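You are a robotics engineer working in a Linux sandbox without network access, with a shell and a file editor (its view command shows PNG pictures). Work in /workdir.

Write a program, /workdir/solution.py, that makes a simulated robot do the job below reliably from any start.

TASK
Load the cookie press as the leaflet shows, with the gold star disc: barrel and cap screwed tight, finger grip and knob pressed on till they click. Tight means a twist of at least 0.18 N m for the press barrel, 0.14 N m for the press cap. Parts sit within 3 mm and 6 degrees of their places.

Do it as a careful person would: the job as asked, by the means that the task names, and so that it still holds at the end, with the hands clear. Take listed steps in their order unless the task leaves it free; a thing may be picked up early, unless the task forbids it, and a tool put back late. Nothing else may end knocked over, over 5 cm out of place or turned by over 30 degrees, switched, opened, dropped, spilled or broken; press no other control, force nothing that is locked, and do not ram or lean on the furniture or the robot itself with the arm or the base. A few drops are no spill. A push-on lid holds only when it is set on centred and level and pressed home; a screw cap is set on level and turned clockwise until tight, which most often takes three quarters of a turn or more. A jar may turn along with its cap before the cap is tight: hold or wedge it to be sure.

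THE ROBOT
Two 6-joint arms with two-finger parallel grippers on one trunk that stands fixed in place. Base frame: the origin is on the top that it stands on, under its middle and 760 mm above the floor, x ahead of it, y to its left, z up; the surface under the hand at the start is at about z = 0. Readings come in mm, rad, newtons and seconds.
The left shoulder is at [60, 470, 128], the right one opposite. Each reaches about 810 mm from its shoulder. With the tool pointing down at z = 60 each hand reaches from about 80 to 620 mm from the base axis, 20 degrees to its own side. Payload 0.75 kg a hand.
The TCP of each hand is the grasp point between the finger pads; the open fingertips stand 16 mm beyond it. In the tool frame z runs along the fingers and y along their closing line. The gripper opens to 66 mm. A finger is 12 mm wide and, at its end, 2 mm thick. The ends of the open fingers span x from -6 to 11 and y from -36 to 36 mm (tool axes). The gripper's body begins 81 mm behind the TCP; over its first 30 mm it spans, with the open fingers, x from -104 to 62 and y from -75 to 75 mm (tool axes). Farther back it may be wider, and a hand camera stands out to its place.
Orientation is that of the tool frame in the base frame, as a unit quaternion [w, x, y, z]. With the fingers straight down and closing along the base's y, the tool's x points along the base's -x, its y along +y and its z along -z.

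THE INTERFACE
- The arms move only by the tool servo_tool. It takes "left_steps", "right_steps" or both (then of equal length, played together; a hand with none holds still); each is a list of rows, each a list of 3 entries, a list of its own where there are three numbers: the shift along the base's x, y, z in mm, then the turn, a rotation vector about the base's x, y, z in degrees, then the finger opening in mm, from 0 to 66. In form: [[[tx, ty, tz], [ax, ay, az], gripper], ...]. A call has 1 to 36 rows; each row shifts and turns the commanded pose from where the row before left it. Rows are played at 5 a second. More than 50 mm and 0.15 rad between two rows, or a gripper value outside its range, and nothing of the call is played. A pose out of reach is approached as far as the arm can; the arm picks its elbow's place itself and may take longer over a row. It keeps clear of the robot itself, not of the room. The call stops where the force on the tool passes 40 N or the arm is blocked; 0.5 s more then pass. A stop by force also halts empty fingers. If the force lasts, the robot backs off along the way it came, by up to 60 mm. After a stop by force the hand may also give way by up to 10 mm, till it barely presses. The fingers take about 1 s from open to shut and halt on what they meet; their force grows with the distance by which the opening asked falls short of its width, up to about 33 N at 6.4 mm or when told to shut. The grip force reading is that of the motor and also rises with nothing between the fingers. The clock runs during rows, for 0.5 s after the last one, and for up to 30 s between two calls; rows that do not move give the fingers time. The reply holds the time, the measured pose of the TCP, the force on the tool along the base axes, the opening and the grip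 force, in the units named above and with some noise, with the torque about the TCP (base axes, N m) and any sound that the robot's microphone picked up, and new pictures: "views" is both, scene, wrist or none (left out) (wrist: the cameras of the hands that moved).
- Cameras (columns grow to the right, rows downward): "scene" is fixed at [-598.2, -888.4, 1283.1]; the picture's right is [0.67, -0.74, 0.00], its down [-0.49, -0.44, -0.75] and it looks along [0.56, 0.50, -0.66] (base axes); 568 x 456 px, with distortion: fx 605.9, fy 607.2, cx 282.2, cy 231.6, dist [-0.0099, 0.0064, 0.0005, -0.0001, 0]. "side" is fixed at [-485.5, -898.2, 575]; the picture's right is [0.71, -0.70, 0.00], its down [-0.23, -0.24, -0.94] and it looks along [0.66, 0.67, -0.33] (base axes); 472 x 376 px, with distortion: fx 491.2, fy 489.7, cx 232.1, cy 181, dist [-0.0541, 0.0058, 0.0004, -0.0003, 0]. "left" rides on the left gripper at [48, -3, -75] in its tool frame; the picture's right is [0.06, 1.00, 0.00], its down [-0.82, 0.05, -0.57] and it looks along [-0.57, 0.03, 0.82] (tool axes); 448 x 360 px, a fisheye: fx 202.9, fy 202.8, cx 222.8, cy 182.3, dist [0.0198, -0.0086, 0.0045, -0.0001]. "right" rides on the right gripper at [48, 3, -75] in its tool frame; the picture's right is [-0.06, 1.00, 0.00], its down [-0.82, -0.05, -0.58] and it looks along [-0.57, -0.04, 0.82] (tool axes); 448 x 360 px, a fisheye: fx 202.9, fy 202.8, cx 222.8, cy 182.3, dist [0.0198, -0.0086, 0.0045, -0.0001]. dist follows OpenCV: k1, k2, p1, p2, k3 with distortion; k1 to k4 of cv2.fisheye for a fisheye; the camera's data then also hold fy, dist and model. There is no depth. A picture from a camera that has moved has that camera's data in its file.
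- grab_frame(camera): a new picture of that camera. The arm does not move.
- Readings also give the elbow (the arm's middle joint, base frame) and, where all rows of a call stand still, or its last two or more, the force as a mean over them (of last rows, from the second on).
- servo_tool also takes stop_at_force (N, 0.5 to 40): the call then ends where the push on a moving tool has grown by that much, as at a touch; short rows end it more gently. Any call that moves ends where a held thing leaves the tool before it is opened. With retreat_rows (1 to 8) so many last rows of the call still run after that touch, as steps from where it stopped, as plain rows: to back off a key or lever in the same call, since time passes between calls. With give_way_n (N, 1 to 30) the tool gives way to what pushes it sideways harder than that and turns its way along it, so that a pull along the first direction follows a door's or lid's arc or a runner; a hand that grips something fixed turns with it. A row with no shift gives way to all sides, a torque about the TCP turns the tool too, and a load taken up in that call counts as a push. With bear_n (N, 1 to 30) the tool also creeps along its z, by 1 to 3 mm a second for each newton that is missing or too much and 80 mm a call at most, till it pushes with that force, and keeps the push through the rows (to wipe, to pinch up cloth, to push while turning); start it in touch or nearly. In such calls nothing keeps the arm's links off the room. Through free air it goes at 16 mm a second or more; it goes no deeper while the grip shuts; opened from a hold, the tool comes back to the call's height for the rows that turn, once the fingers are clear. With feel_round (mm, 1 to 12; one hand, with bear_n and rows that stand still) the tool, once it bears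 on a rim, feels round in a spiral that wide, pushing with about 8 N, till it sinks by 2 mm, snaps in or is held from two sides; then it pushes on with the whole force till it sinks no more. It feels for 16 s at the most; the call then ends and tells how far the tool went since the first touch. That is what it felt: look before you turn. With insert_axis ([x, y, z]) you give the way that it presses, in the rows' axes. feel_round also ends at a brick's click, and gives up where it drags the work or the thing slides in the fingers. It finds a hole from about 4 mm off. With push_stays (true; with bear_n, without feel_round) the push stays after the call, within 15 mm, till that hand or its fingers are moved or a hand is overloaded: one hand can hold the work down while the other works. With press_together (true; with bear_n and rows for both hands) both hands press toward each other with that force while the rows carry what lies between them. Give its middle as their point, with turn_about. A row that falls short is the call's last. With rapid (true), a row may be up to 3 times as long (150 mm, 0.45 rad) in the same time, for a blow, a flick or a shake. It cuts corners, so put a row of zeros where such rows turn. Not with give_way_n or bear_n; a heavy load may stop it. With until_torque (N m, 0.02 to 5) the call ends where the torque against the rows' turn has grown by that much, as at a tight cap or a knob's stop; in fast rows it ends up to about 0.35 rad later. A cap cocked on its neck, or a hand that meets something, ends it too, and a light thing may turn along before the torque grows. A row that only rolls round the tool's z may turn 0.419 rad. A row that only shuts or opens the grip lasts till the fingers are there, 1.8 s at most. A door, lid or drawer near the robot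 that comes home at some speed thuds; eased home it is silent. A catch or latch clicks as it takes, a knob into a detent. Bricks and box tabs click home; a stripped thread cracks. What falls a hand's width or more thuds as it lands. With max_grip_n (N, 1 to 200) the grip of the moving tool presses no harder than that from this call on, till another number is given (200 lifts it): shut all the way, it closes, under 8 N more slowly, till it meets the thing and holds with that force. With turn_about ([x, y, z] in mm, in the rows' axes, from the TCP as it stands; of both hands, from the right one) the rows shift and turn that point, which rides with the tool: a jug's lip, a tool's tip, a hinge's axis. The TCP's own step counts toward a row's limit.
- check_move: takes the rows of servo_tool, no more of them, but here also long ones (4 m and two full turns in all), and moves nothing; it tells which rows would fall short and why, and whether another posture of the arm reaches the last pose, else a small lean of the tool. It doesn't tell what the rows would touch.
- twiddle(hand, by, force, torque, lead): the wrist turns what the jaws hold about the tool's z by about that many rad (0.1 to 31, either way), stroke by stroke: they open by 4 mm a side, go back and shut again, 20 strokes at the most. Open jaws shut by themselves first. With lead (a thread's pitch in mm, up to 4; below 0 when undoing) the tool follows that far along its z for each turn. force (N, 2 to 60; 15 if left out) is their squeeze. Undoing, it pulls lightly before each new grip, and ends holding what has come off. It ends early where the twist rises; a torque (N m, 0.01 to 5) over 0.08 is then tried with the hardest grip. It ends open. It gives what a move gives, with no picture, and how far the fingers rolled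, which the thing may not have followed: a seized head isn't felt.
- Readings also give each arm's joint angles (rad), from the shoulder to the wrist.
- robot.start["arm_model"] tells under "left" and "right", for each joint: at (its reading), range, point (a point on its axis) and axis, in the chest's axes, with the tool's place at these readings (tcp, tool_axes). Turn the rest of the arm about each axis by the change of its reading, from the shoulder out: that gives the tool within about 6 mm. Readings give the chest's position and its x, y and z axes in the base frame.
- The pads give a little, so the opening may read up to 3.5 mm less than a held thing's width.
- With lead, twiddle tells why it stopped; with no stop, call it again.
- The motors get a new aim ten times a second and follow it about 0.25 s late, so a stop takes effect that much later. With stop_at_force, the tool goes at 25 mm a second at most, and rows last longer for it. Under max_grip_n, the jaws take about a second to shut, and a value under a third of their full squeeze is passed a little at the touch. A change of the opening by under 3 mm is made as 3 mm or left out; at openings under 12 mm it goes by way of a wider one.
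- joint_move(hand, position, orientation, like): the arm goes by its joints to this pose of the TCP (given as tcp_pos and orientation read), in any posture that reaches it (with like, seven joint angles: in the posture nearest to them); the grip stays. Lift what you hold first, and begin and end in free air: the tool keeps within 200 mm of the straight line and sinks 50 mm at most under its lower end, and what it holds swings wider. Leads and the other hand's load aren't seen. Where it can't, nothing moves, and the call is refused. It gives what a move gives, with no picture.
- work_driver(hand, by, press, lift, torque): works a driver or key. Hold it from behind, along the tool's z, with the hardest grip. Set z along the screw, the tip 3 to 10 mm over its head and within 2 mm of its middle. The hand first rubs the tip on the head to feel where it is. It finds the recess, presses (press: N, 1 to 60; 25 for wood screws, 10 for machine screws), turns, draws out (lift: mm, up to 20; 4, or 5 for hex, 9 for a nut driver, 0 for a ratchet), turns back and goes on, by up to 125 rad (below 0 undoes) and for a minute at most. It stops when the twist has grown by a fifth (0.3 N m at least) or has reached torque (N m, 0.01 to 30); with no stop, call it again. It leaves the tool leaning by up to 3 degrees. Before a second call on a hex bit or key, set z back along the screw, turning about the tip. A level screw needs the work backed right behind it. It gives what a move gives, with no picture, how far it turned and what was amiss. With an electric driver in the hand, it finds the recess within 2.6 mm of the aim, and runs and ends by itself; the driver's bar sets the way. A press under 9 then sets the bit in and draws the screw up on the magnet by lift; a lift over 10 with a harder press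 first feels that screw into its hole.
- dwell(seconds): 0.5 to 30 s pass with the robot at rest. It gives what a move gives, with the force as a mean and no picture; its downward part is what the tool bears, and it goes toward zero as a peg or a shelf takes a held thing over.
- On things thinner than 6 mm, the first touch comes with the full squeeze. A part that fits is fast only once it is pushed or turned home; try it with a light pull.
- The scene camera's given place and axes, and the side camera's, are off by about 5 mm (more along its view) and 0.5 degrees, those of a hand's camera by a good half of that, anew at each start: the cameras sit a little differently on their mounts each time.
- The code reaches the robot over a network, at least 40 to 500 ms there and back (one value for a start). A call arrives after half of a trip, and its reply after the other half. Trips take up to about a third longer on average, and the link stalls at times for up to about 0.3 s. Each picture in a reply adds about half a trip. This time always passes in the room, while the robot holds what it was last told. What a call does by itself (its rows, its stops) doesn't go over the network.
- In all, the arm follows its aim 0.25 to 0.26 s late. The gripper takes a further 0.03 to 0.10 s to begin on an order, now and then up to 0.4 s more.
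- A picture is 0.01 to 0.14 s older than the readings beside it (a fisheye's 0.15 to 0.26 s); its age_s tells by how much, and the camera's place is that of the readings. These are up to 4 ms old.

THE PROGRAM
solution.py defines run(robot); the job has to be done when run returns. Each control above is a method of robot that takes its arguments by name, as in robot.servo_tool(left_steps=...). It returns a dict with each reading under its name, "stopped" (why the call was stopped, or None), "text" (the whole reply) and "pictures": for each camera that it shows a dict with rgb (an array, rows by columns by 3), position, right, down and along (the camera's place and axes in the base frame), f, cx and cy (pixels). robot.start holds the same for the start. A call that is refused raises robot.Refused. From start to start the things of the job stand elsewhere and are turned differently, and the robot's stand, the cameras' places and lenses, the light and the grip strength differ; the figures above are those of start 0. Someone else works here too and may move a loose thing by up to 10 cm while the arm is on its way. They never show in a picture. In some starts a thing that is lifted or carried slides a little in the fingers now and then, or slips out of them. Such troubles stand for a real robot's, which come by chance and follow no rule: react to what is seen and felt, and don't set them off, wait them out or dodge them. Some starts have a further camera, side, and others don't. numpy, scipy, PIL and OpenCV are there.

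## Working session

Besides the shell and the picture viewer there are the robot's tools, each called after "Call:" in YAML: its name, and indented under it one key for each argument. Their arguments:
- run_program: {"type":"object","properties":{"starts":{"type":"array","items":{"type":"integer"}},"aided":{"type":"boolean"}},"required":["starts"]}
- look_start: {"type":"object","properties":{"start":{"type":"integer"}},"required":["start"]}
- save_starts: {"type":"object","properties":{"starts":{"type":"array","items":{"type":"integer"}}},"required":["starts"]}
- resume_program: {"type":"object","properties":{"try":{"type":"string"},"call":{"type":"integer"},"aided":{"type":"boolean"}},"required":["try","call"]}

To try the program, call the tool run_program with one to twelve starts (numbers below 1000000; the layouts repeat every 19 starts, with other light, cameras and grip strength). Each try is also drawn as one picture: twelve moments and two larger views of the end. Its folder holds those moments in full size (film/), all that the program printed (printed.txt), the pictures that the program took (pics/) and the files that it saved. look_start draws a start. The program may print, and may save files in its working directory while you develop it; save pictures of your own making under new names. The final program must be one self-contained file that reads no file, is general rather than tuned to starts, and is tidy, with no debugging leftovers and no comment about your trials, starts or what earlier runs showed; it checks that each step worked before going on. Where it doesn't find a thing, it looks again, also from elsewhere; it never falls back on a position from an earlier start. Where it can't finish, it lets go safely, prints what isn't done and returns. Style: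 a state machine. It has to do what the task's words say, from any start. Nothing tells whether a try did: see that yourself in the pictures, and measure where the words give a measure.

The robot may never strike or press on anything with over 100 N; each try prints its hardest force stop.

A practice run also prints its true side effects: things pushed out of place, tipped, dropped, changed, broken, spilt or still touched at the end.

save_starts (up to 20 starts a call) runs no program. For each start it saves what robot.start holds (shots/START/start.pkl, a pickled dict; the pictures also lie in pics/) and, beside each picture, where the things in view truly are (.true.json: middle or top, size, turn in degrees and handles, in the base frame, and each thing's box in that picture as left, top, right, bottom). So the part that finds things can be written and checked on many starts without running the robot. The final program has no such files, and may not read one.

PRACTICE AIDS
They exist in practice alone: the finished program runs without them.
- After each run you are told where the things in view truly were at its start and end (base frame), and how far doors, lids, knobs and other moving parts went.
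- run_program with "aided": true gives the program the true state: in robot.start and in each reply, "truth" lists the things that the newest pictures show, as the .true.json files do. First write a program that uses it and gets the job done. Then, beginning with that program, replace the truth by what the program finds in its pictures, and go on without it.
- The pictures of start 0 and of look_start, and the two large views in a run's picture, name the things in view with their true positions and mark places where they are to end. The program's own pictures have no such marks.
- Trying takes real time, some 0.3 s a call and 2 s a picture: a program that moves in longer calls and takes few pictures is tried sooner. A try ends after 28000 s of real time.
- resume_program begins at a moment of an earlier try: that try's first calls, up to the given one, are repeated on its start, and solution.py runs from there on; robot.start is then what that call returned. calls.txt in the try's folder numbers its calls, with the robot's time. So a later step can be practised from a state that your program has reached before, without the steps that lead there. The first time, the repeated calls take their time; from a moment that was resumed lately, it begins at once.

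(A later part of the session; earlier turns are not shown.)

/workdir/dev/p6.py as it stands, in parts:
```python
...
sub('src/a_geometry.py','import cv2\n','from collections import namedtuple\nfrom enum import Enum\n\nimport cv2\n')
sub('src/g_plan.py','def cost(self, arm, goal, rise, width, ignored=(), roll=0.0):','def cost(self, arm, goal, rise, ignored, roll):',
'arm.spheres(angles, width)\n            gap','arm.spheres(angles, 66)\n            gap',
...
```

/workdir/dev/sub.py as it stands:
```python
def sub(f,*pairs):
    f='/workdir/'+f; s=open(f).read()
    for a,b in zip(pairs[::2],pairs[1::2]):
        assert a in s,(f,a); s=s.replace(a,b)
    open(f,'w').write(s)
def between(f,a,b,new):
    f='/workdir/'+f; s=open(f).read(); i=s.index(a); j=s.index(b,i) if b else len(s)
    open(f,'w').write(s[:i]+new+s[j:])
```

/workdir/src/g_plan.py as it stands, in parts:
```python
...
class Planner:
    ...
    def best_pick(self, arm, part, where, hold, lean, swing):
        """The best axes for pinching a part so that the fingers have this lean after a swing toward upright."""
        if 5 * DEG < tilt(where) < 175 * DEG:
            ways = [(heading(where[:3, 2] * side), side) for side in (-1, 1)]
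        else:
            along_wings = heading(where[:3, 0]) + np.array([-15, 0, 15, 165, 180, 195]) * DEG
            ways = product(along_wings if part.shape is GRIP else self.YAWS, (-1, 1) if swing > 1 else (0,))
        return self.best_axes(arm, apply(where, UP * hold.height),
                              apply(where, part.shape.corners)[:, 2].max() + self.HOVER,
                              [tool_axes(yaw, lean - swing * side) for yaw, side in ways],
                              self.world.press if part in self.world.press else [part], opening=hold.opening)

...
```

```bash
cd /workdir && cat src/h_job.py
```

```text
# ---------------------------------------------------------------- the job

class Job:
    """The state machine: each state's method does its work and returns the next state."""
    PATIENCE = 12                                    # setbacks in one step before the job is given up
    FIRST_VIEWS = [(210, 130, 320), (230, 60, 280), (180, 200, 320), (270, 130, 280)]
    # Hands' places over the board: along it to the left, across it toward the robot, height, and turn in degrees.
    VIEWS = {"left": [(60, 10, 300, 0), (-30, 0, 235, 0), (130, 0, 240, 0), (20, 30, 260, -30), (100, -30, 260, 20),
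                      (-60, 20, 210, -20), (170, 20, 260, -20), (60, 10, 240, 0)],
             "right": [(-250, 0, 230, 60), (-200, 0, 230, 0), (-220, 30, 260, 30)]}
    RIGHT_REST = pose([270, -400, 240], tool_axes(0))

    def __init__(self, robot):
        self.link, belief = Link(robot), Belief()
        self.left, self.right = self.link.arms = [Arm(self.link, side, belief) for side in ("left", "right")]
        self.world = World(self.link.arms, belief)
        self.planner = Planner(self.world)
        self.steps = leaflet(self.world)
        self.arm, self.grasp, self.source = self.left, None, None
        self.setbacks, self.tried, self.bracing, self.fastened = 0, [], False, False

    @property
    def step(self):
        return self.steps[0]

    def run(self, state=State.BEGIN):
        while state is not State.END:
            try:
                state = getattr(self, state.name.lower())()
            except (Trouble, ValueError) as trouble:
                print(f"Setback: {trouble}.")
                self.setbacks += self.PATIENCE // 2 if isinstance(trouble, Knock) else 1
                state = State.RECOVER if self.setbacks < 2 * self.PATIENCE else State.END
        for step in self.steps:
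            print(f"Not done: the {step.part.name} isn't fitted.")

    # -- states

    def begin(self):
        """Bring the hands out of each other's way and find the board."""
        left = self.left
        self.rise(left, 370)
        self.right.glide(self.RIGHT_REST)
        left.glide(pose([200, 250, 370], tool_axes(0)))
        for place in self.FIRST_VIEWS:
            left.glide(pose(place, tool_axes(0)))
            anchor(self.world, left.picture())
            if left.anchored:
                return State.SURVEY
        raise Trouble("the board isn't in sight")

    def survey(self):
        """Look the board over until all that is needed has been found, and confirmed from another place."""
        needed = [self.world.foot] + [step.part for step in self.steps]
        missing, pictures = needed, []
        for picture in chain(self.views(self.left), self.views(self.right)):
            pictures = pictures[-3:] + [picture]
            if len(pictures) >= 3:
                missing = [part for part in take_stock(self.world, pictures) if part in needed]
            if not missing:
                break
        if missing:
            raise Trouble(f"the {missing[0].name} isn't in sight")
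        for part in needed[1:]:
            if part.lost_at is not None and part.carrier is None:
                self.inspect(part, pictures)
        if not self.right.anchored and not any(self.views(self.right)):
            raise Trouble("the right hand doesn't find the board")
        self.park(self.right)
        return State.PLAN

    def plan(self):
        """Choose how to take the next part: to fit it or, where it lies badly, to stand it elsewhere first."""
        if not self.steps or self.setbacks >= self.PATIENCE:
            return State.FINISH
        step, planner = self.step, self.planner
        on_press = step.part in self.world.press
        if on_press and step.ending is State.DROP:
            return State.CHECK
        grasp = cheapest(planner.fitting_grasps(self.left, step))
        bother = grasp.cost + (40 if self.setbacks % 5 == 4 else -4 * self.setbacks)
        if bother > 22 and not on_press:
            self.setbacks += 1
            self.park(self.left)
            fetches = chain(*(planner.fetching_grasps(self.left, step, hold) for hold in step.balances))
            failed = [old for old, place in self.tried if apart(place, step.part.place) < 20]
            fetches = [fetch._replace(cost=fetch.cost + 15 * sum(alike(fetch, old) for old in failed))
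                       for fetch in fetches if fetch.cost < np.inf]
            grasp = cheapest([grasp._replace(cost=bother - 15)] + fetches)
        if grasp.cost == np.inf:
            raise Trouble(f"the {step.part.name} is out of reach")
        self.arm, self.grasp = grasp.arm, grasp
        self.tried.append((grasp, step.part.place))
        return State.PICK

    def pick(self):
        arm, grasp, part = self.arm, self.grasp, self.step.part

        def over(height):
            return pinching(part.at(grasp.hold.height) + UP * height, grasp.picking)

        top = part.top - part.at(grasp.hold.height)[2]
        if arm.opening != grasp.hold.opening:
            arm.grip(grasp.hold.opening)
        self.travel(arm, over(top + self.planner.HOVER))
        part.root.loosen(spread(3))
        self.expect([part])
        arm.glide(over(top + 13), 80)
        self.expect([part])
        self.sink(over, PINCH, 0.0, 7.0)
        self.look(arm)
        self.source = underside(part.shape, part.pose)
        self.take(grasp.hold)
        self.look(arm)
        if self.has_passed(self.step.gates[0]):
            self.grasp = grasp._replace(placing=grasp.picking)
            return State.FIT
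        arm.glide(shifted(arm.pose, UP * 30), 80)
        self.watch_load()
        return State.CARRY if grasp.spot is None else State.STAND

    def stand(self):
        """Stand the held part on the board."""
        arm, grasp, part = self.arm, self.grasp, self.step.part

        def over(height):
            return pose(grasp.spot + UP * height - underside(part.shape, pose(axes=axes) @ part.relative), axes)

        axes = grasp.placing
        for yaws in (np.arange(-48, 49, 12) * DEG, [0]):
            axes = self.planner.righted(grasp, axes, yaws)
            self.travel(arm, over(30))
        self.sink(over, part.relative[:3, 3], 8, 7.0, 3.0)
        self.sink(over, part.relative[:3, 3], -6, 1.5, 3.0)
        arm.grip(grasp.hold.opening)
        arm.held = None
        part.lose()
        return State.RECOVER

    def carry(self):
        """Lift the part clear of the others and bring it over the press."""
        first = self.step.gates[0]
        self.rise(self.arm, self.through(first, first.lead + 30)[2, 3])
        self.watch_load()
        if self.held_height() > self.step.hold.height + 12:
            raise Trouble(f"the {self.step.part.name} slid in the fingers")
        self.travel(self.arm, self.through(first, first.lead + 30))
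        self.world.foot.loosen(spread(2))
        self.expect(self.world.press)
        return State.FIT

    def fit(self):
        if self.step.part is self.world.knob:
            self.brace()
        for gate in self.step.gates:
            if not self.has_passed(gate):
                self.thread(gate)
        return self.step.ending

    def drop(self):
        self.let_go()
        self.fastened = self.step.ending is State.DROP
        return State.CHECK

    def screw(self):
        arm, gate = self.arm, self.step.gates[-1]
        self.sink(lambda height: self.through(gate, height), self.lead_point(gate), -20, 1.5)
        self.look(arm)
        for stroke in range(6):
            if stroke or tilt(arm.pose) < np.pi - 4 * DEG:
                self.take_again()
            self.fastened = self.turn_stroke()
            self.ease_off()
            if self.fastened:
                self.let_go()
                return State.CHECK
        raise Trouble(f"the {self.step.part.name} doesn't come tight")

    def press(self):
        """Push harder and harder until the part clicks. A bracing hand pulls up as hard."""
        arm, gate, rod_pinch = self.arm, self.step.gates[-1], self.planner.ROD_PINCH
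        point = self.lead_point(gate)

        def over(height):
            if self.bracing:                         # the rod leads; steering would set one hand against the other
                return shifted(arm.pose, UP * (height - self.height_over(gate)))
            return self.through(gate, height)

        self.sink(over, point, -14, 1.5)
        pushing, pulling, force = arm.pose, self.right.pose, 5
        while force < 32 and "snap" not in self.link.heard and arm.miss(pushing, point)[2] < 11:
            force += 3
            if self.bracing:
                self.right.lean_on([pulling] * 2, rod_pinch, -force)
            arm.lean_on([pushing] * 2, point, force)
        if self.bracing:
            for share in (0.5, 0):
                arm.lean_on([pushing] * 2, point, force * share)
                self.right.lean_on([pulling] * 2, rod_pinch, -force * share)
            self.free_rod()
            self.set_down(self.through(gate, self.step.seat - gate.height + 1), point)
        else:
            self.ease_off()
        self.fastened = "snap" in self.link.heard
        self.let_go()
        return State.CHECK

    def check(self):
        """Make sure from close by that the part is in its place."""
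        step, arm, part = self.step, self.left, self.step.part
        self.travel(arm, pinching(np.r_[part.place[:2], self.world.press_top + 25], self.grasp.placing))
        self.world.foot.loosen(spread(2))
        if not any(self.look(arm).get(part, 0) >= World.AGREED for _ in range(2)):
            part.lose()
            raise Trouble(f"the {part.name} isn't on the {step.onto.name}")
        if not self.fastened:
            raise Trouble(f"the {part.name} isn't fast")
        if part.relative[2, 3] - step.seat > (5 if step.ending is State.DROP else 3) or tilt(part.relative) > 6 * DEG:
            raise Trouble(f"the {part.name} isn't home")
        if step.ending is State.SCREW:
            self.seat(step.seat, spread(0.15, 0.2, 0.1))
        self.steps.pop(0)
        self.setbacks, self.tried, self.fastened, self.link.heard = 0, [], False, ""
        return State.PLAN

    def recover(self):
        """Put back what is held and get the hands clear, so that the job can go on from a fresh look."""
        arm, part = self.arm, self.arm.held
        if self.bracing:
            self.free_rod()
        if part is not None:
            arm.grip(0)
            if self.has_passed(self.step.gates[-1]) or (arm.width < 3 and self.is_over_press()):
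                return State.DROP
            if arm.width >= 3:
                self.watch_load()
                below = self.world.press_top if self.is_over_press() else BOARD_TOP
                self.rise(arm, arm.pose[2, 3] + below + 30 - underside(part.shape, part.pose)[2])
                self.grasp = self.grasp._replace(placing=self.grasp.picking, spot=self.source)
                return State.STAND
            arm.held = None
            part.lose()
        arm.grip(arm.opening or self.grasp.hold.opening)
        self.rise(arm, max(200, arm.pose[2, 3] + 20))
        arm.grip(66)
        if arm is self.right:
            self.park(arm)
            self.arm = self.left
        if self.setbacks >= self.PATIENCE or not self.steps:
            return State.FINISH
        return State.SURVEY if self.left.anchored else State.BEGIN

    def finish(self):
        if self.left.anchored:
            self.park(self.left)
        return State.END

    # -- looking

    def look(self, arm):
        return self.world.absorb(arm.picture())

    def expect(self, parts):
        """Look, and make sure that these parts, which belong together, are still where they were seen."""
        agreement = self.look(self.arm)
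        if max(agreement.get(part, 0) for part in parts) < World.AGREED:
            if parts[0] not in self.world.press:
                parts[0].lose()
            raise Trouble(f"the {parts[0].name} isn't where it was")

    def inspect(self, part, pictures):
        """Search for a stray part once more with a picture from close by, which tells how it lies."""
        for arm in self.link.arms:
            goal = self.planner.viewpoint(arm, part) if arm.anchored else None
            if goal is not None:
                self.travel(arm, goal)
                picture = arm.picture()
                part.lose()
                self.world.absorb(picture)
                Search(self.world, pictures[-3:] + [picture], 30 + part.shape.height).find([part])
                break
        if not part.known:
            raise Trouble(f"the {part.name} isn't where it seemed to be")

    def watch_load(self):
        """Make sure that the part is still in the fingers, and see how it sits there."""
        arm = self.arm
        if arm.width < 3:
            raise Trouble(f"the {arm.held.name} fell out of the fingers")
        arm.held.loosen(spread(0.15, 0.3, 0.25))
        self.look(arm)

    def views(self, arm):
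        """Look at the board from one place after another, and hand out the pictures."""
        for view in self.VIEWS[arm.side]:
            goal = self.over_board(*view)
            for _ in range(4):
                angles = arm.posture(goal)
                if angles is None or self.planner.room(arm, angles) > 30:
                    break
                goal = shifted(goal, UP * 20)
            if angles is None:
                continue
            self.travel(arm, goal)
            picture = arm.picture()
            if arm.anchored:
                self.world.absorb(picture)
            else:
                anchor(self.world, picture)
            if arm.anchored:
                yield picture
        self.park(arm)

    # -- moving

    def over_board(self, along, across, height, yaw):
        return self.world.board.pose @ pose([along, across, height], tool_axes((yaw - 90) * DEG))

    def park(self, arm):
        self.travel(arm, self.RIGHT_REST if arm is self.right else self.over_board(150, 10, 300, -20))

    def travel(self, arm, goal):
        for angles in self.planner.route(arm, goal, np.inf if arm.held is None else 70):
            if abs(difference(arm.true_chain(angles)[0], arm.pose) / np.repeat([6, 0.05], 3)).max() > 1:
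                arm.swing(angles)
                if arm.held is not None:
                    self.watch_load()

    @staticmethod
    def rise(arm, level, speed=150):
        """Lift a hand straight up to a level, or as far toward it as it reaches."""
        for height in np.arange(level - arm.pose[2, 3], 5, -10):
            if arm.posture(shifted(arm.pose, UP * height)) is not None:
                arm.glide(shifted(arm.pose, UP * height), speed)
                return

    def sink(self, over, point, end, stride, wander=1.0):
        """Feel the way down the line over(height), keeping to it. Returns whether something is in the way."""
        arm, level, stalled = self.arm, 3.0, 0.0
        for _ in range(150):
            miss = arm.miss(over(0), point)
            height = -miss[2]
            if height < end + 0.6:
                return False
            step = min(stride, height - end) * (1.0 if np.hypot(*miss[:2]) < wander else 0.2)
            arm.creep(over(height - step), point)
            sunk = height + arm.miss(over(0), point)[2]
            stalled = max(0.0, stalled + step - 2 * sunk)
            if arm.push > level + 3 or stalled > 12:
                return True
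            if sunk > 0.7 * step:
                level = max(level, (level + arm.push) / 2)
                if height > 0:
                    arm.weigh()
        return True

    # -- taking and letting go

    def take(self, hold):
        arm, part = self.arm, self.step.part
        arm.grip(0, self.step.squeeze)
        if abs(arm.width - hold.width) > 4:
            raise Trouble(f"the fingers missed the {part.name}")
        relative = inverse(arm.pose) @ part.pose
        relative[1, 3] -= apply(relative, UP * hold.height)[1]
        part.put(arm.pose @ relative, spread(0.5, 0.2, 0.5, 3), arm)
        arm.held = part

    def seat(self, height, sigma):
        """Take it that the part sits at this height on the axis of what it goes onto."""
        part, onto = self.step.part, self.step.onto
        axes = turn(UP * heading((inverse(onto.pose) @ part.pose)[:3, 0]))
        part.put(onto.pose @ pose(UP * height, axes), sigma, onto)

    def release(self, opening):
        step = self.step
        left_to_go = apply(inverse(step.onto.pose), step.part.place)[2] - step.seat
        self.arm.grip(opening)
        self.arm.held = None
        self.seat(step.seat + np.clip(left_to_go, 0, 0 if step.ending is State.DROP else 9), spread(0.8, 2.5, 1.5, 3))

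    def let_go(self):
        arm, hold = self.arm, self.step.hold
        self.release(min(66, hold.width + 25))
        self.rise(arm, self.world.press_top + 37, 60)
        arm.grip(66)

    def set_down(self, goal, point):
        """Go to the goal, and make sure that the hand doesn't hold the press askew there."""
        self.arm.glide(goal, 40)
        for _ in range(5):
            if np.hypot(*self.arm.miss(goal, point)[:2]) > 3:
                self.arm.creep(goal, point)
                self.arm.weigh()

    def ease_off(self):
        """Stop pressing and lift a hair, so that the fingers drag nothing along when they open."""
        arm, goal = self.arm, shifted(self.arm.pose, UP * 2.5)
        arm.lean_on([arm.pose] * 2, PINCH, 1)
        for _ in range(6):
            if arm.miss(goal, PINCH)[2] > 1:
                arm.creep(shifted(arm.pose, UP * 1.5), PINCH)
        arm.weigh()

    # -- fitting

    def held_height(self):
        return apply(inverse(self.step.part.relative), PINCH)[2]

    def lead_point(self, gate):
        return apply(self.step.part.relative, UP * gate.lead)

    def height_over(self, gate):
        return self.step.part.at(gate.lead)[2] - gate.thing.at(gate.height)[2]

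    def is_over_press(self):
        return apart(self.step.part.place, self.world.foot.place) < 8

    def has_passed(self, gate):
        return self.is_over_press() and self.height_over(gate) < -1.5

    def through(self, gate, above):
        """The tool's pose that has the held part upright and so high over the gate."""
        axes = righting(pose(axes=self.grasp.placing) @ self.step.part.relative) @ self.grasp.placing
        return pinching(gate.thing.at(gate.height) + UP * above, axes, self.lead_point(gate))

    def thread(self, gate):
        """Lower the held part through a gate; where it lands on the rim, lift it and aim a little aside."""
        arm = self.arm

        def over(height):
            return shifted(self.through(gate, height), aside)

        for attempt in range(12):
            spiral = np.sqrt(attempt) * turn(UP * 2.4 * attempt)[0]
            aside = turn(UP * heading(arm.pose[:3, 0])) @ (spiral * [0.55, 0.3, 0])    # the camera errs most in depth
            if self.height_over(gate) > 22:
                arm.glide(over(16), 60)
            self.watch_load()
            point = self.lead_point(gate)
            end = -gate.depth if gate.depth < np.inf else 2.2 - ((FINGERTIP - point) @ over(0)[2, :3]).min()
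            self.sink(over, point, max(end, 0.0) + 4, 3.0, 1.5)
            self.look(arm)
            point = self.lead_point(gate)
            if not self.sink(over, point, max(end, -4.0), 1.3, 0.6):
                self.sink(over, point, end, 4.0, 1.5)
                return
            arm.glide(over(max(end, 0.0) + 12), 40)
            self.world.foot.loosen(spread(1.5))
            arm.held.loosen(spread(0, lean=1))
        raise Trouble(f"the {arm.held.name} doesn't go onto the {gate.thing.name}")

    def turn_stroke(self):
        """Turn the held part clockwise as far as the wrist goes. Returns whether it came tight.

        The foot stands loose, so the hand presses it on the board, the harder the more it has to twist.
        """
        arm, start, needed = self.arm, self.arm.pose, self.step.torque
        point = apply(arm.held.relative, UP * self.held_height())
        centre, turned, force, felt = apply(start, point), 0.0, 10.0, [0.0] * 8
        tight = False
        while arm.angles[5] > -2.6 and not tight:
            rows = int(np.clip((arm.angles[5] + 2.7) / 0.12, 1, 5 if force == 10 else 1))
            angles = turned + 0.12 * np.arange(1, rows + 1)
            level = shifted(start, UP * (apply(arm.pose, point) - centre)[2])
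            arm.lean_on([turned_about(centre, -UP * angle) @ level for angle in angles], point, force)
            turned, felt = angles[-1], felt[1:] + [arm.twist]
            tight = sorted(felt)[-2] > needed + 0.13 or (min(felt) > needed and np.mean(felt) > needed + 0.07)
            if max(felt[-2:]) < 0.13:
                force = 10.0
            elif not 26 < arm.push < 34:
                force = min(force + np.clip((27 - arm.push) / 2, -2, 4), 30)
        return tight

    def take_again(self):
        """Open the fingers, wind the wrist back round the part and take hold again, straight from above."""
        step, arm, part = self.step, self.arm, self.step.part
        self.release(66)
        self.world.foot.loosen(spread(2))
        self.look(arm)
        place, yaw = part.at(step.hold.height), heading(-arm.pose[:3, 0])
        arm.glide(pinching(place, tool_axes(yaw)), 60)
        turns = [tool_axes(yaw + angle) for angle in np.linspace(0, 2.7 - arm.angles[5], 45)[1:]]
        path = [arm.angles]
        for axes in turns:
            path.append(arm.reach(pinching(place, axes), path[-1]))
        arm.follow(path[1:])
        self.look(arm)
        place = part.at(step.firm_hold.height)
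        self.sink(lambda height: pinching(place + UP * height, turns[-1]), PINCH, 0.0, 7.0, 2.0)
        arm.creep(pinching(place, turns[-1]), PINCH)
        self.take(step.firm_hold)

    def brace(self):
        """Hold the rod with the other hand, so that the push on the knob doesn't crush the dough."""
        left, right, planner, plunger = self.left, self.right, self.planner, self.world.plunger
        pressing = left.reach(self.through(self.step.gates[0], -12), left.angles)
        axes = planner.bracing_axes(right, left.spheres(pressing, left.width))
        right.grip(40)
        self.bracing = True
        self.travel(right, planner.before_rod(axes, planner.ROD_APPROACH))
        for distance in (30, 0):
            self.look(right)
            right.glide(planner.before_rod(axes, distance), 60)
        self.look(right)
        for _ in range(3):
            right.creep(planner.before_rod(axes, 0), planner.ROD_PINCH)
        right.grip(0, 200)
        if abs(right.width - planner.ROD_HOLD.width) > 4:
            raise Trouble("the right hand missed the rod")
        plunger.put(plunger.pose, spread(1, 1, 0.5), right)
        right.glide(shifted(right.pose, UP * 6), 30)
        self.look(left)

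    def free_rod(self):
        right, world = self.right, self.world
        right.grip(40)
        world.plunger.put(world.barrel.pose @ pose(UP * DOUGH.height), spread(0.8, 1, 1), world.barrel)
        if apart(right.pose[:3, 3], world.plunger.place) < 60:
            right.glide(shifted(right.pose, -unit(right.pose[:3, 2] * [1, 1, 0]) * Planner.ROD_APPROACH), 80)
        self.bracing = False
        self.park(right)
        right.grip(66)


def run(robot):
    Job(robot).run()
```

```bash
cd /workdir && cat src/a_geometry.py src/b_shapes.py; cat dev/sim.py
```

```text
"""Load the cookie press: star disc, barrel, dough, plunger, cap, finger grip, knob.

The hand cameras do all the measuring. Outlines of the board, the parts and the fingers are matched
to the pictures, and one Kalman filter turns the matches into the places of the parts and the errors
of the two arms. A state machine (Job) then fetches, fits and checks one part after the other.
Lengths are in mm, angles in rad, poses are 4 x 4 matrices in the base frame.
"""
from collections import namedtuple
from enum import Enum
from heapq import heappop, heappush
from itertools import chain, product

import cv2
import numpy as np
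from scipy.spatial.transform import Rotation

UP = np.array([0.0, 0.0, 1.0])
DEG = np.pi / 180
BOARD_TOP = 12.0


class Trouble(Exception):
    """A step did not work out."""


class Knock(Trouble):
    """An arm ran into something."""


# ---------------------------------------------------------------- geometry

def unit(v):
    return v / np.maximum(np.linalg.norm(v, axis=-1, keepdims=True), 1e-12)


def apart(places, other):
    """Distance as seen from above."""
    return np.linalg.norm((places - other)[..., :2], axis=-1)


def turn(vector):
    return cv2.Rodrigues(np.asarray(vector, float))[0]


def turn_of(matrix):
    return Rotation.from_matrix(matrix).as_rotvec()


def pose(position=(0, 0, 0), axes=np.eye(3)):
    result = np.eye(4)
    result[:3, :3], result[:3, 3] = axes, position
    return result


def inverse(frame):
    return pose(-frame[:3, 3] @ frame[:3, :3], frame[:3, :3].T)


def apply(frame, points):
    return np.asarray(points, float) @ frame[:3, :3].T + frame[:3, 3]


def shifted(frame, by):
    return pose(by) @ frame


def turned_about(point, vector):
    return pose(point, turn(vector)) @ pose(-np.asarray(point))


def offset(six):
    """The pose given by a shift and a rotation vector."""
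    return pose(six[:3], turn(six[3:]))


def difference(goal, frame):
    """Shift and rotation vector that lead from frame to goal."""
    return np.r_[goal[:3, 3] - frame[:3, 3], turn_of(goal[:3, :3] @ frame[:3, :3].T)]


def twists(point, axes=np.eye(3)):
    """Motions of space, taken at the origin, for shifts along and turns about axes through point."""
    return np.block([[axes, np.cross(point, axes.T).T], [np.zeros((3, 3)), axes]])


def tilt(frame):
    return np.arccos(np.clip(frame[2, 2], -1, 1))


def righting(frame):
    """The least turn that sets a frame's z upright."""
    return turn(unit(np.cross(frame[:3, 2], UP)) * tilt(frame))


def heading(vector):
    return np.arctan2(vector[1], vector[0])


def wrapped(angle, period=2 * np.pi):
    return (angle + period / 2) % period - period / 2


def tool_axes(yaw, lean=0.0):
    """Fingers down, camera facing along yaw, fingertips swung forward by lean."""
    return turn(UP * yaw) @ turn([0, -lean, 0]) @ np.diag([-1.0, 1.0, -1.0])


def squared_up(matrix):
    left, _, right = np.linalg.svd(matrix)
    return left @ right


class Belief:
    """One Gaussian estimate over all unknowns, handed out in blocks."""

    def __init__(self):
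        self.mean = np.zeros(0)
        self.cov = np.zeros((0, 0))

    def add(self, sigma):
        block = slice(len(self.mean), len(self.mean) + len(sigma))
        self.mean = np.pad(self.mean, (0, len(sigma)))
        self.cov = np.pad(self.cov, (0, len(sigma)))
        self.fade(block, 0.0, sigma)
        return block

    def fade(self, block, kept, sigma):
        """Forget a block in part; sigma is its spread once it is wholly forgotten."""
        self.mean[block] *= kept
        self.cov[block] *= kept
        self.cov[:, block] *= kept
        self.cov[block, block] += (1 - kept ** 2) * np.diag(np.square(sigma))


# ---------------------------------------------------------------- shapes
# An outline has one row for each point: position, tangent, outward normal, and how clearly it shows.
# A hull has one row for each cylinder that bounds the shape: radius, bottom and top.

def arc(centre, radius, start, end, count):
    angles = np.linspace(start, end, count)
    return np.c_[np.cos(angles), np.sin(angles)] * radius + centre


def rings(*circles):
    return np.vstack([np.c_[arc((0, 0), radius, 0, 330 * DEG, 12), np.full(12, height)] for radius, height in circles])


def point_symmetric(*arcs):
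    return np.vstack(arcs + tuple(-a for a in arcs))


def placed(where, outline):
    axes = where[:3, :3].T
    return np.c_[apply(where, outline[:, :3]), outline[:, 3:6] @ axes, outline[:, 6:9] @ axes, outline[:, 9]]


class Lathe:
    """A turned part, from its (radius, height) profile taken counter-clockwise.

    creases are corners that show even where both their faces are seen; faint ones often don't show.
    """
    CELLS = 4

    def __init__(self, profile, creases=(), faint=()):
        self.profile = np.array(profile, float)
        self.creases, self.faint = creases, faint
        self.radius, self.height = self.profile.max(0)
        self.corners = rings(*(corner for corner in profile if corner[0]))
        self.hull = np.array([(max(a[0], b[0]), a[1], b[1]) for a, b in zip(profile, profile[1:]) if b[1] > a[1]])
        grid = np.zeros((int(self.height * self.CELLS) + 3, int(self.radius * self.CELLS) + 3), np.uint8)
        cv2.fillPoly(grid, [np.round(self.profile * self.CELLS * 8).astype(np.int32)], 1, shift=3)
        self.solid = cv2.erode(grid, np.ones((3, 3), np.uint8)) > 0

    def contains(self, points):
        column = (np.hypot(points[..., 0], points[..., 1]) * self.CELLS + 0.5).astype(int)
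        row = (points[..., 2] * self.CELLS + 0.5).astype(int)
        rows, columns = self.solid.shape
        return self.solid[np.clip(row, 0, rows - 1), np.minimum(column, columns - 1)] & (row >= 0)

    def outline(self, eye, step):
        runs = np.roll(self.profile, -1, 0) - self.profile
        normals = unit(runs[:, ::-1] * [1, -1])
        distance, bearing = np.hypot(eye[0], eye[1]), heading(eye)
        rows = [np.zeros((0, 10))]

        def sweep(angles, place, tangent, normal, faint):
            out = np.c_[np.cos(angles), np.sin(angles), 0 * angles]
            lifted = [out * v[..., :1] + UP * v[..., 1:] for v in (place, tangent, normal)]
            if not tangent.any():
                lifted[1] = np.cross(UP, out)
            rows.append(np.c_[np.hstack(lifted), np.where(faint, 0.2, 1 + 0 * angles)])

        for i, corner in enumerate(self.profile):
            before, after = normals[i - 1], normals[i]
            if corner[0] > 0 and before[0] * after[1] > before[1] * after[0]:
                count = max(16, int(2 * np.pi * corner[0] / step))
                angles = (np.arange(count) + 0.5) * 2 * np.pi / count
                to_eye = np.c_[distance * np.cos(angles), eye[2] + 0 * angles] - corner
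                faces = (to_eye @ before > 0) * 1 + (to_eye @ after > 0)
                seen = (faces == 1) | ((faces == 2) & (i in self.creases))
                sweep(bearing + angles[seen], corner, np.zeros(2), unit(before + after),
                      (i in self.faint) | (faces[seen] == 2))
            if after[0] > 1e-6:
                cosine = (corner[0] - after[1] * (eye[2] - corner[1]) / after[0]) / distance
                count = max(1, int(np.linalg.norm(runs[i]) / step))
                places = corner + runs[i] * (np.arange(count)[:, None] + 0.5) / count
                for side in (-1, 1) if abs(cosine) < 1 else ():
                    sweep(np.full(count, bearing + side * np.arccos(cosine)), places, unit(runs[i]), after,
                          i in self.faint)
        return np.vstack(rows)


class Prism:
    """A flat part, from its plan taken counter-clockwise."""
    CELLS = 2

    def __init__(self, plan, height, top_only=False):
        self.plan, self.height, self.top_only = np.array(plan, float), height, top_only
        self.radius = np.linalg.norm(self.plan, axis=1).max()
        grid = np.zeros((int(2 * (self.radius + 2) * self.CELLS),) * 2, np.uint8)
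        cv2.fillPoly(grid, [np.round((self.plan + self.radius + 2) * self.CELLS * 8).astype(np.int32)], 1, shift=3)
        self.solid = cv2.erode(grid, np.ones((3, 3), np.uint8)) > 0

    def contains(self, points):
        cell = np.clip(((points[..., :2] + self.radius + 2) * self.CELLS + 0.5).astype(int), 0, len(self.solid) - 1)
        return self.solid[cell[..., 1], cell[..., 0]] & (abs(points[..., 2] - self.height / 2) < self.height / 2 - 0.2)

    def outline(self, eye, step):
        rows = []
        for corner, run in zip(self.plan, np.roll(self.plan, -1, 0) - self.plan):
            count = max(1, int(np.linalg.norm(run) / step))
            places = corner + run * (np.arange(count)[:, None] + 0.5) / count
            normal = unit(run[::-1] * [1, -1])
            top = self.top_only or ((eye[:2] - corner) @ normal > 0) != (eye[2] > self.height)
            rest = np.r_[self.height * top, unit(run), 0, normal * 0.7, 0.7 if top else -0.7, 1]
            rows.append(np.c_[places, np.tile(rest, (count, 1))])
        return np.vstack(rows)


class Winged(Lathe):
    """A ring with two wings, the ends of a bar that lies flush with its top."""

    def __init__(self, bore, hub, height, bar):
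        super().__init__([(bore, 0), (hub, 0), (hub, height), (bore, height)])
        self.hub, self.bar, self.lift = hub, bar, UP * (height - bar.height)
        self.radius, self.hull = bar.radius, np.array([(bar.radius, 0, height)])
        self.corners = np.vstack([self.corners, np.c_[bar.plan, np.full(len(bar.plan), height)]])

    def beyond_hub(self, points):
        return np.hypot(points[..., 0], points[..., 1]) > self.hub - 0.5

    def contains(self, points):
        return super().contains(points) | (self.bar.contains(points - self.lift) & self.beyond_hub(points))

    def outline(self, eye, step):
        ring, wings = super().outline(eye, step), placed(pose(self.lift), self.bar.outline(eye - self.lift, step))
        joined = self.bar.contains(ring[:, :3] - self.lift - UP)
        return np.vstack([ring[~(joined & self.beyond_hub(ring))], wings[self.beyond_hub(wings)]])


BOARD_HALF = np.array([249.75, 129.5])
BOARD = Prism(point_symmetric(arc(BOARD_HALF - 14, 14, 0, 90 * DEG, 5),
                              arc((BOARD_HALF - 14) * [-1, 1], 14, 90 * DEG, np.pi, 5)), BOARD_TOP, top_only=True)
FOOT = Lathe([(31.5, 0), (33.8, 0), (29.5, 12.6), (29.3, 26.8), (26.3, 26.8), (26.3, 13.4), (21.7, 13.4), (21.7, 11.6),
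              (26, 11.6)], creases=(3, 4), faint=(6, 7))
DISC = Lathe([(0, 0), (24.6, 0), (24.6, 1.8), (0, 1.8)])
DOUGH = Lathe([(0, 0), (18.2, 0), (21, 4), (21, 74), (18.2, 78), (0, 78)])
PLUNGER = Lathe([(0, 0), (21.8, 0), (22.4, 3.3), (22.4, 8.1), (5, 8.1), (5, 107.7), (0, 107.7)], creases=(5,))
BARREL = Lathe([(23.8, 0), (25.3, 0), (25.3, 115), (23.8, 115)], creases=(3,), faint=(0, 1))
CAP = Lathe([(0, 0), (29.1, 0), (29.1, 12.8), (26.8, 15.5), (11, 15.5), (11, 27.1), (10.2, 28), (6, 28), (6, 15),
             (0, 15)], creases=(7,))
CAP_PROPPED = 143                                 # the cap's tilt in degrees when it lies on its neck and its edge
GRIP = Winged(11.8, 16.3, 10.6, Prism(point_symmetric(arc((38.4, 0), 9.75, -90 * DEG, 90 * DEG, 7)), 4.5))
KNOB = Lathe([(0, 0), (10.3, 0), (10.6, 11.6), (17.2, 17), (17.8, 18.6), (17.8, 26.8), (16.8, 28.2), (9.9, 31.3),
              (0, 32)])

# One finger as the hand's camera sees it, in the tool frame, with y counted from its pad.
FINGER = np.array([(20, 90, -75), (27, 32, -52), (16.88, 23.21, -30), (8.45, 0.29, 16.55), (-1.39, 0.03, 15.76),
                   (-25.46, 6.65, -50), (-32, 8, -80), (-32, 90, -90)])
PINCH = np.array([3.0, 0.0, 12.0])                # where the pads meet a part, near the fingertips
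FINGERTIP = np.array([(8.45, 0, 16.6), (-1.4, 0, 16.0)])
FINGER_EDGES = ((2, 0.35, 0.95, 14), (3, 0.2, 0.8, 4), (4, 0.05, 0.85, 20))
FINGER_SPHERES = 10                               # so many of the hand's spheres, the first ones, are the fingers
TRUNK = np.array([(0, 0, 30, 50), (0, 0, 80, 35), (-10, 0, 130, 25), (-25, 0, 180, 25)])      # as spheres


def on_finger(points, side, width):
    return (points + [0, width / 2, 0]) * [1, side, 1]


def finger_outline(side, width):
    corners, rows = on_finger(FINGER, side, width), []
    for i, start, end, count in FINGER_EDGES:
        run = corners[i + 1] - corners[i]
        places = corners[i] + run * np.linspace(start, end, count)[:, None]
        rows.append(np.c_[places, np.tile(np.r_[unit(run), 0, 0, 0, 1], (count, 1))])
    return np.vstack(rows)


def hand_spheres(width):
    """Spheres (centre and radius, in the tool frame) that stand for the hand."""
    finger = np.array([(3.5, 0, 11, 5.5), (2.5, 3, 2, 8), (1, 7, -12, 12), (-1, 13, -30, 18), (-2, 20, -56, 26)])
    fingers = [np.c_[on_finger(finger[:, :3], side, width), finger[:, 3]] for side in (-1, 1)]
    rail = [(x, y, -104, 25) for x in (-15, 15) for y in (-52, -26, 0, 26, 52)]
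    mounts = [(x, y, z, 22) for x, z in ((-84, -108), (-58, -102), (-60, -135), (42, -92), (42, -120))
              for y in (-10, 10)]
    return np.vstack(fingers + [rail, mounts, [(0, 0, -145, 45), (0, 0, -195, 45)]])


import os,sys,collections,pickle,glob,time
import t32, lib
from lib import *
from t32 import job_of
if not os.path.exists('/workdir/dev/lay.pkl'):
    LAY={}
    for f in sorted(glob.glob('/workdir/runs/019*/log.pkl')+glob.glob('/workdir/runs/021*/log.pkl')):
        s=int(f.split('start')[1].split('/')[0])%19; T=truthof(pickle.load(open(f,'rb')))
        if len(T)==10: LAY[s]=T
    print('from runs',sorted(LAY))
    for s in range(19):
        if s not in LAY: LAY[s]=t32.truth(s)
    pickle.dump(LAY,open('/workdir/dev/lay.pkl','wb'))
LAY=pickle.load(open('/workdir/dev/lay.pkl','rb')); t32.truth=lambda s: LAY[s]
S=dict(J=None,least=99,travel=False)
def terms(P,arm,angles):
    sp=arm.spheres(angles,arm.width)
    if arm.held is not None: sp=np.vstack([sp, skin(arm.held.shape, arm.true_chain(angles)[0] @ arm.held.relative)])
    per={KEY[p.name]:P.clearance(sp,[q for q in P.world.parts if q is not p]) for p in P.world.known_parts if p is not arm.held}
    k=min(per,key=per.get)
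    return '%s %.0f elbow %.0f ground %.0f'%(k,per[k],P.elbow_room(arm,sp),(sp[:,2]-sp[:,3]).min()-BOARD_TOP)
def follow(s,path):
    if S['travel']:
        r=[S['J'].planner.room(s,a) for a in path]; S['least']=min([S['least']]+r)
        if min(r)<8: i=int(np.argmin(r)); OUT.append('{%s %d/%d %s at %s}'%(s.side,i,len(r),terms(S['J'].planner,s,path[i]),fmt(s.true_chain(path[i])[0][:3,3],0)))
    s.angles=path[-1]
Arm.follow=follow; Arm.play=lambda *a,**k:None
def grip(s,o,f=None):
    J=S['J']; s.link.reading[s.side+'_gripper_width']=o or (9 if J.bracing and s is J.right else J.grasp.hold.width)
Arm.grip=grip
Arm.creep=lambda s,g,p: setattr(s,'angles',s.reach(g,s.angles))
Job.look=lambda s,arm: {p:1 for p in s.world.parts}
def sink(s,over,point,end,*a):
    s.arm.angles=s.arm.reach(over(max(end,-14 if s.step.ending is not State.DROP else -99)),s.arm.angles); return False
Job.sink=sink
_t=Job.travel
def travel(s,*a):
    S['travel']=True
    try: _t(s,*a)
    finally: S['travel']=False
Job.travel=travel
Job.survey=lambda s: State.PLAN
def stroke(s): s.arm.angles=s.arm.angles.copy(); s.arm.angles[5]=R.uniform(-2.6,2.6); return True
Job.turn_stroke=stroke; Job.ease_off=lambda s:None
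_p=Job.press
def press(s): s.link.heard='snap'; return _p(s)
Job.press=press
_c=Job.check
def check(s):
    s.seat(s.step.seat,spread(0)); n=s.step.part.name[:4]; r=_c(s); OUT.append('%s:%.0f/r%.0f'%(n,s.grasp.cost,S['least'])); S['least']=99; return r
Job.check=check
_pl=Job.plan
def plan(s):
    if s.steps and s.step.part is S.get('victim'):
        p=S.pop('victim'); p=s.world.foot if R.random()<float(os.environ.get('FOOT',.15)) else p
        for _ in range(200):
            a=R.uniform(0,6.3); P=shifted(p.pose,R.uniform(60,100)*np.array([np.cos(a),np.sin(a),0]))@pose(axes=turn(UP*R.uniform(-.5,.5)))
            loc=apply(inverse(s.world.board.pose),P[:3,3])[:2]
            if s.planner.clearance(skin(p.shape,P),[p]+(s.world.press if p is s.world.foot else []))>8 and (abs(loc)<BOARD_HALF-20).all():
                if p.shape is DISC: P[2,3]=12
                p.put(P,spread(0)); OUT.append('MOVE %s %s'%(p.name,fmt(P[:2,3],0))); break
    if s.steps and s.step.part is S.get('drop'):
        p=S.pop('drop'); home=p.place
        for _ in range(200):
            a=R.uniform(0,6.3); spot=home+R.uniform(20,150 if p.shape is KNOB else 80)*np.array([np.cos(a),np.sin(a),0])
            out=(abs(apply(inverse(s.world.board.pose),spot)[:2])-BOARD_HALF).max(); spot[2]=12*(out<0)
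            d=R.choice([d for x in p.rests for d in x.tilts][1:]); lay(p,spot,d,R.uniform(0,6.3))
            if s.planner.clearance(skin(p.shape,p.pose),[p])>0 and not -8<out<18 and out<90 and apart(spot,0)>75: OUT.append('DROP %s t%d out%d'%(fmt(spot[:2],0),d,out)); break
    return _pl(s)
Job.plan=plan
_s=Job.stand
def stand(s):
    OUT.append('STAND-'+s.arm.side); p=s.step.part; lose=p.lose; got=[]; p.lose=lambda:got.append(p.pose)
    try: r=_s(s)
    finally: del p.lose
    P=got[0]; t=tilt(P)/DEG; rest=min([d for x in p.rests for d in x.tilts],key=lambda d:abs(d-t)); OUT.append('t%.0f>%d@%s c%.0f'%(t,rest,fmt(s.grasp.spot[:2],0),s.grasp.cost))
    lay(p,s.grasp.spot,rest,heading(P[:3,2]) if rest else heading(P[:3,0])); return r
def lay(p,spot,deg,yaw):
    A=turn(UP*yaw)@turn([0,deg*DEG,0]); p.put(pose(spot-underside(p.shape,pose(axes=A)),A),spread(0))
Job.stand=stand
lib.print=lambda *a,**k: OUT.append('<'+' '.join(a)+'>')
import builtins,traceback
_ti=Trouble.__init__
def ti(s,*a): _ti(s,*a); OUT.append("@"+">".join(f.name for f in traceback.extract_stack()[2:-1]))
Trouble.__init__=ti
_f=Planner.fetching_grasps
def fg(P,*a):
    g=list(_f(P,*a)); p=a[1].part; h=a[2]
    if os.environ.get('TAB') and cheapest(g).cost==np.inf and S['J'].setbacks<2:
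      for arm in P.world.arms:
        for side in (-1,1):
            o=[]
            for lean in range(-60,70,15):
                G=pinching(p.at(h.height),tool_axes(heading(p.pose[:3,2]*side),lean*DEG)); q=arm.posture(G)
                if q is None: o.append('--'); continue
                sp=arm.spheres(q,h.opening); per={KEY[x.name]:P.clearance(sp,[r for r in P.world.parts if r is not x]) for x in P.world.known_parts if x is not p}; k=min(per,key=per.get)
                o.append('%s%.0f/%.0f'%(k[:2],per[k],P.cost(arm,G,60,[p],h.opening)))
            builtins.print(h.height,arm.side,side,*o)
    OUT.append('fetch? '+' '.join('%s %.0f'%(a.side,cheapest(x for x in g if x.arm is a).cost) for a in P.world.arms)); return g
Planner.fetching_grasps=fg
_r=Planner.route
def route(P,arm,goal,l):
    try: return _r(P,arm,goal,l)
    except Trouble:
        if os.environ.get('WHY'):
            St=P.stops(arm,goal); builtins.print(len(St),'yaw %.0f lean %.0f'%(heading(-goal[:3,0])/DEG,180-tilt(goal)/DEG))
            for s in St[:2]: builtins.print('  ',fmt(s.place,0),fmt(s.angles,2),'room %.1f'%s.room,terms(P,arm,s.angles))
            for s in St[2:]: builtins.print('    ',fmt(s.place,0),'%.0f'%s.room,'from start %.0f to goal %.0f'%(P.hazard(arm,St[0],s),P.hazard(arm,s,St[1]))) if s.place[1]<St[1].place[1]+90 else None
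            for l in (.1,.2,.3,.4,.5): a=St[1].angles-[0,l,0,0,0,0]; builtins.print(l,fmt(arm.true_chain(a)[0][:3,3],0),terms(P,arm,a))
            sys.exit()
        raise
Planner.route=route
for seed in range(*map(int,sys.argv[1:4])):
    R=np.random.default_rng(seed); J,T=job_of(seed%19); S['J']=J; OUT=[]; t0=time.time()
    if len(T)<10: continue
    for a in J.link.arms: a.anchored=True
    S['victim']=J.steps[R.integers(7)].part if seed>=19 else None
    if os.environ.get('DROP'):
        S['victim']=None; S['drop']=getattr(J.world,os.environ['DROP'])
        while J.step.part is not S['drop']: J.seat(J.step.seat,spread(0)); J.steps.pop(0)
        del J.steps[1:]; J.left.angles=J.left.posture(J.over_board(150,10,300,-20))
    J.run(State.PLAN)
    builtins.print(seed,'%.0fs'%(time.time()-t0),*[o for i,o in enumerate(OUT) if o not in OUT[:i] and 'Not done' not in o],'LEFT %d'%len(J.steps) if J.steps else '',flush=True)
```

```bash
cd /workdir && python3 - <<'E'
import sys; sys.path.insert(0,'/workdir/dev')
from sub import sub
sub('src/g_plan.py','(-1, 1) if swing > 1 else (0,))','(-1, 1) if swing > 0.2 else (0,))')
E
./build.sh e11; cd dev; export OMP_NUM_THREADS=1; DROP=cap timeout 250 python3 sim.py 22 23; DROP=cap timeout 250 python3 sim.py 35 36
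```

```text
2130 solution.py
22 48s DROP [155 -43] t180 out-68 fetch? left 4 right 1 STAND-right t143>143@[170 -96] c1 fetch? left 30 right 21 t43>0@[262 233] c21 cap:0/r16 
35 65s DROP [204 15] t180 out-73 fetch? left 1 right 1 STAND-left t143>143@[206 -28] c1 fetch? left 23 right 24 t143>143@[358 278] c23 fetch? left 6 right inf t43>0@[358 278] c6 cap:0/r19 
```

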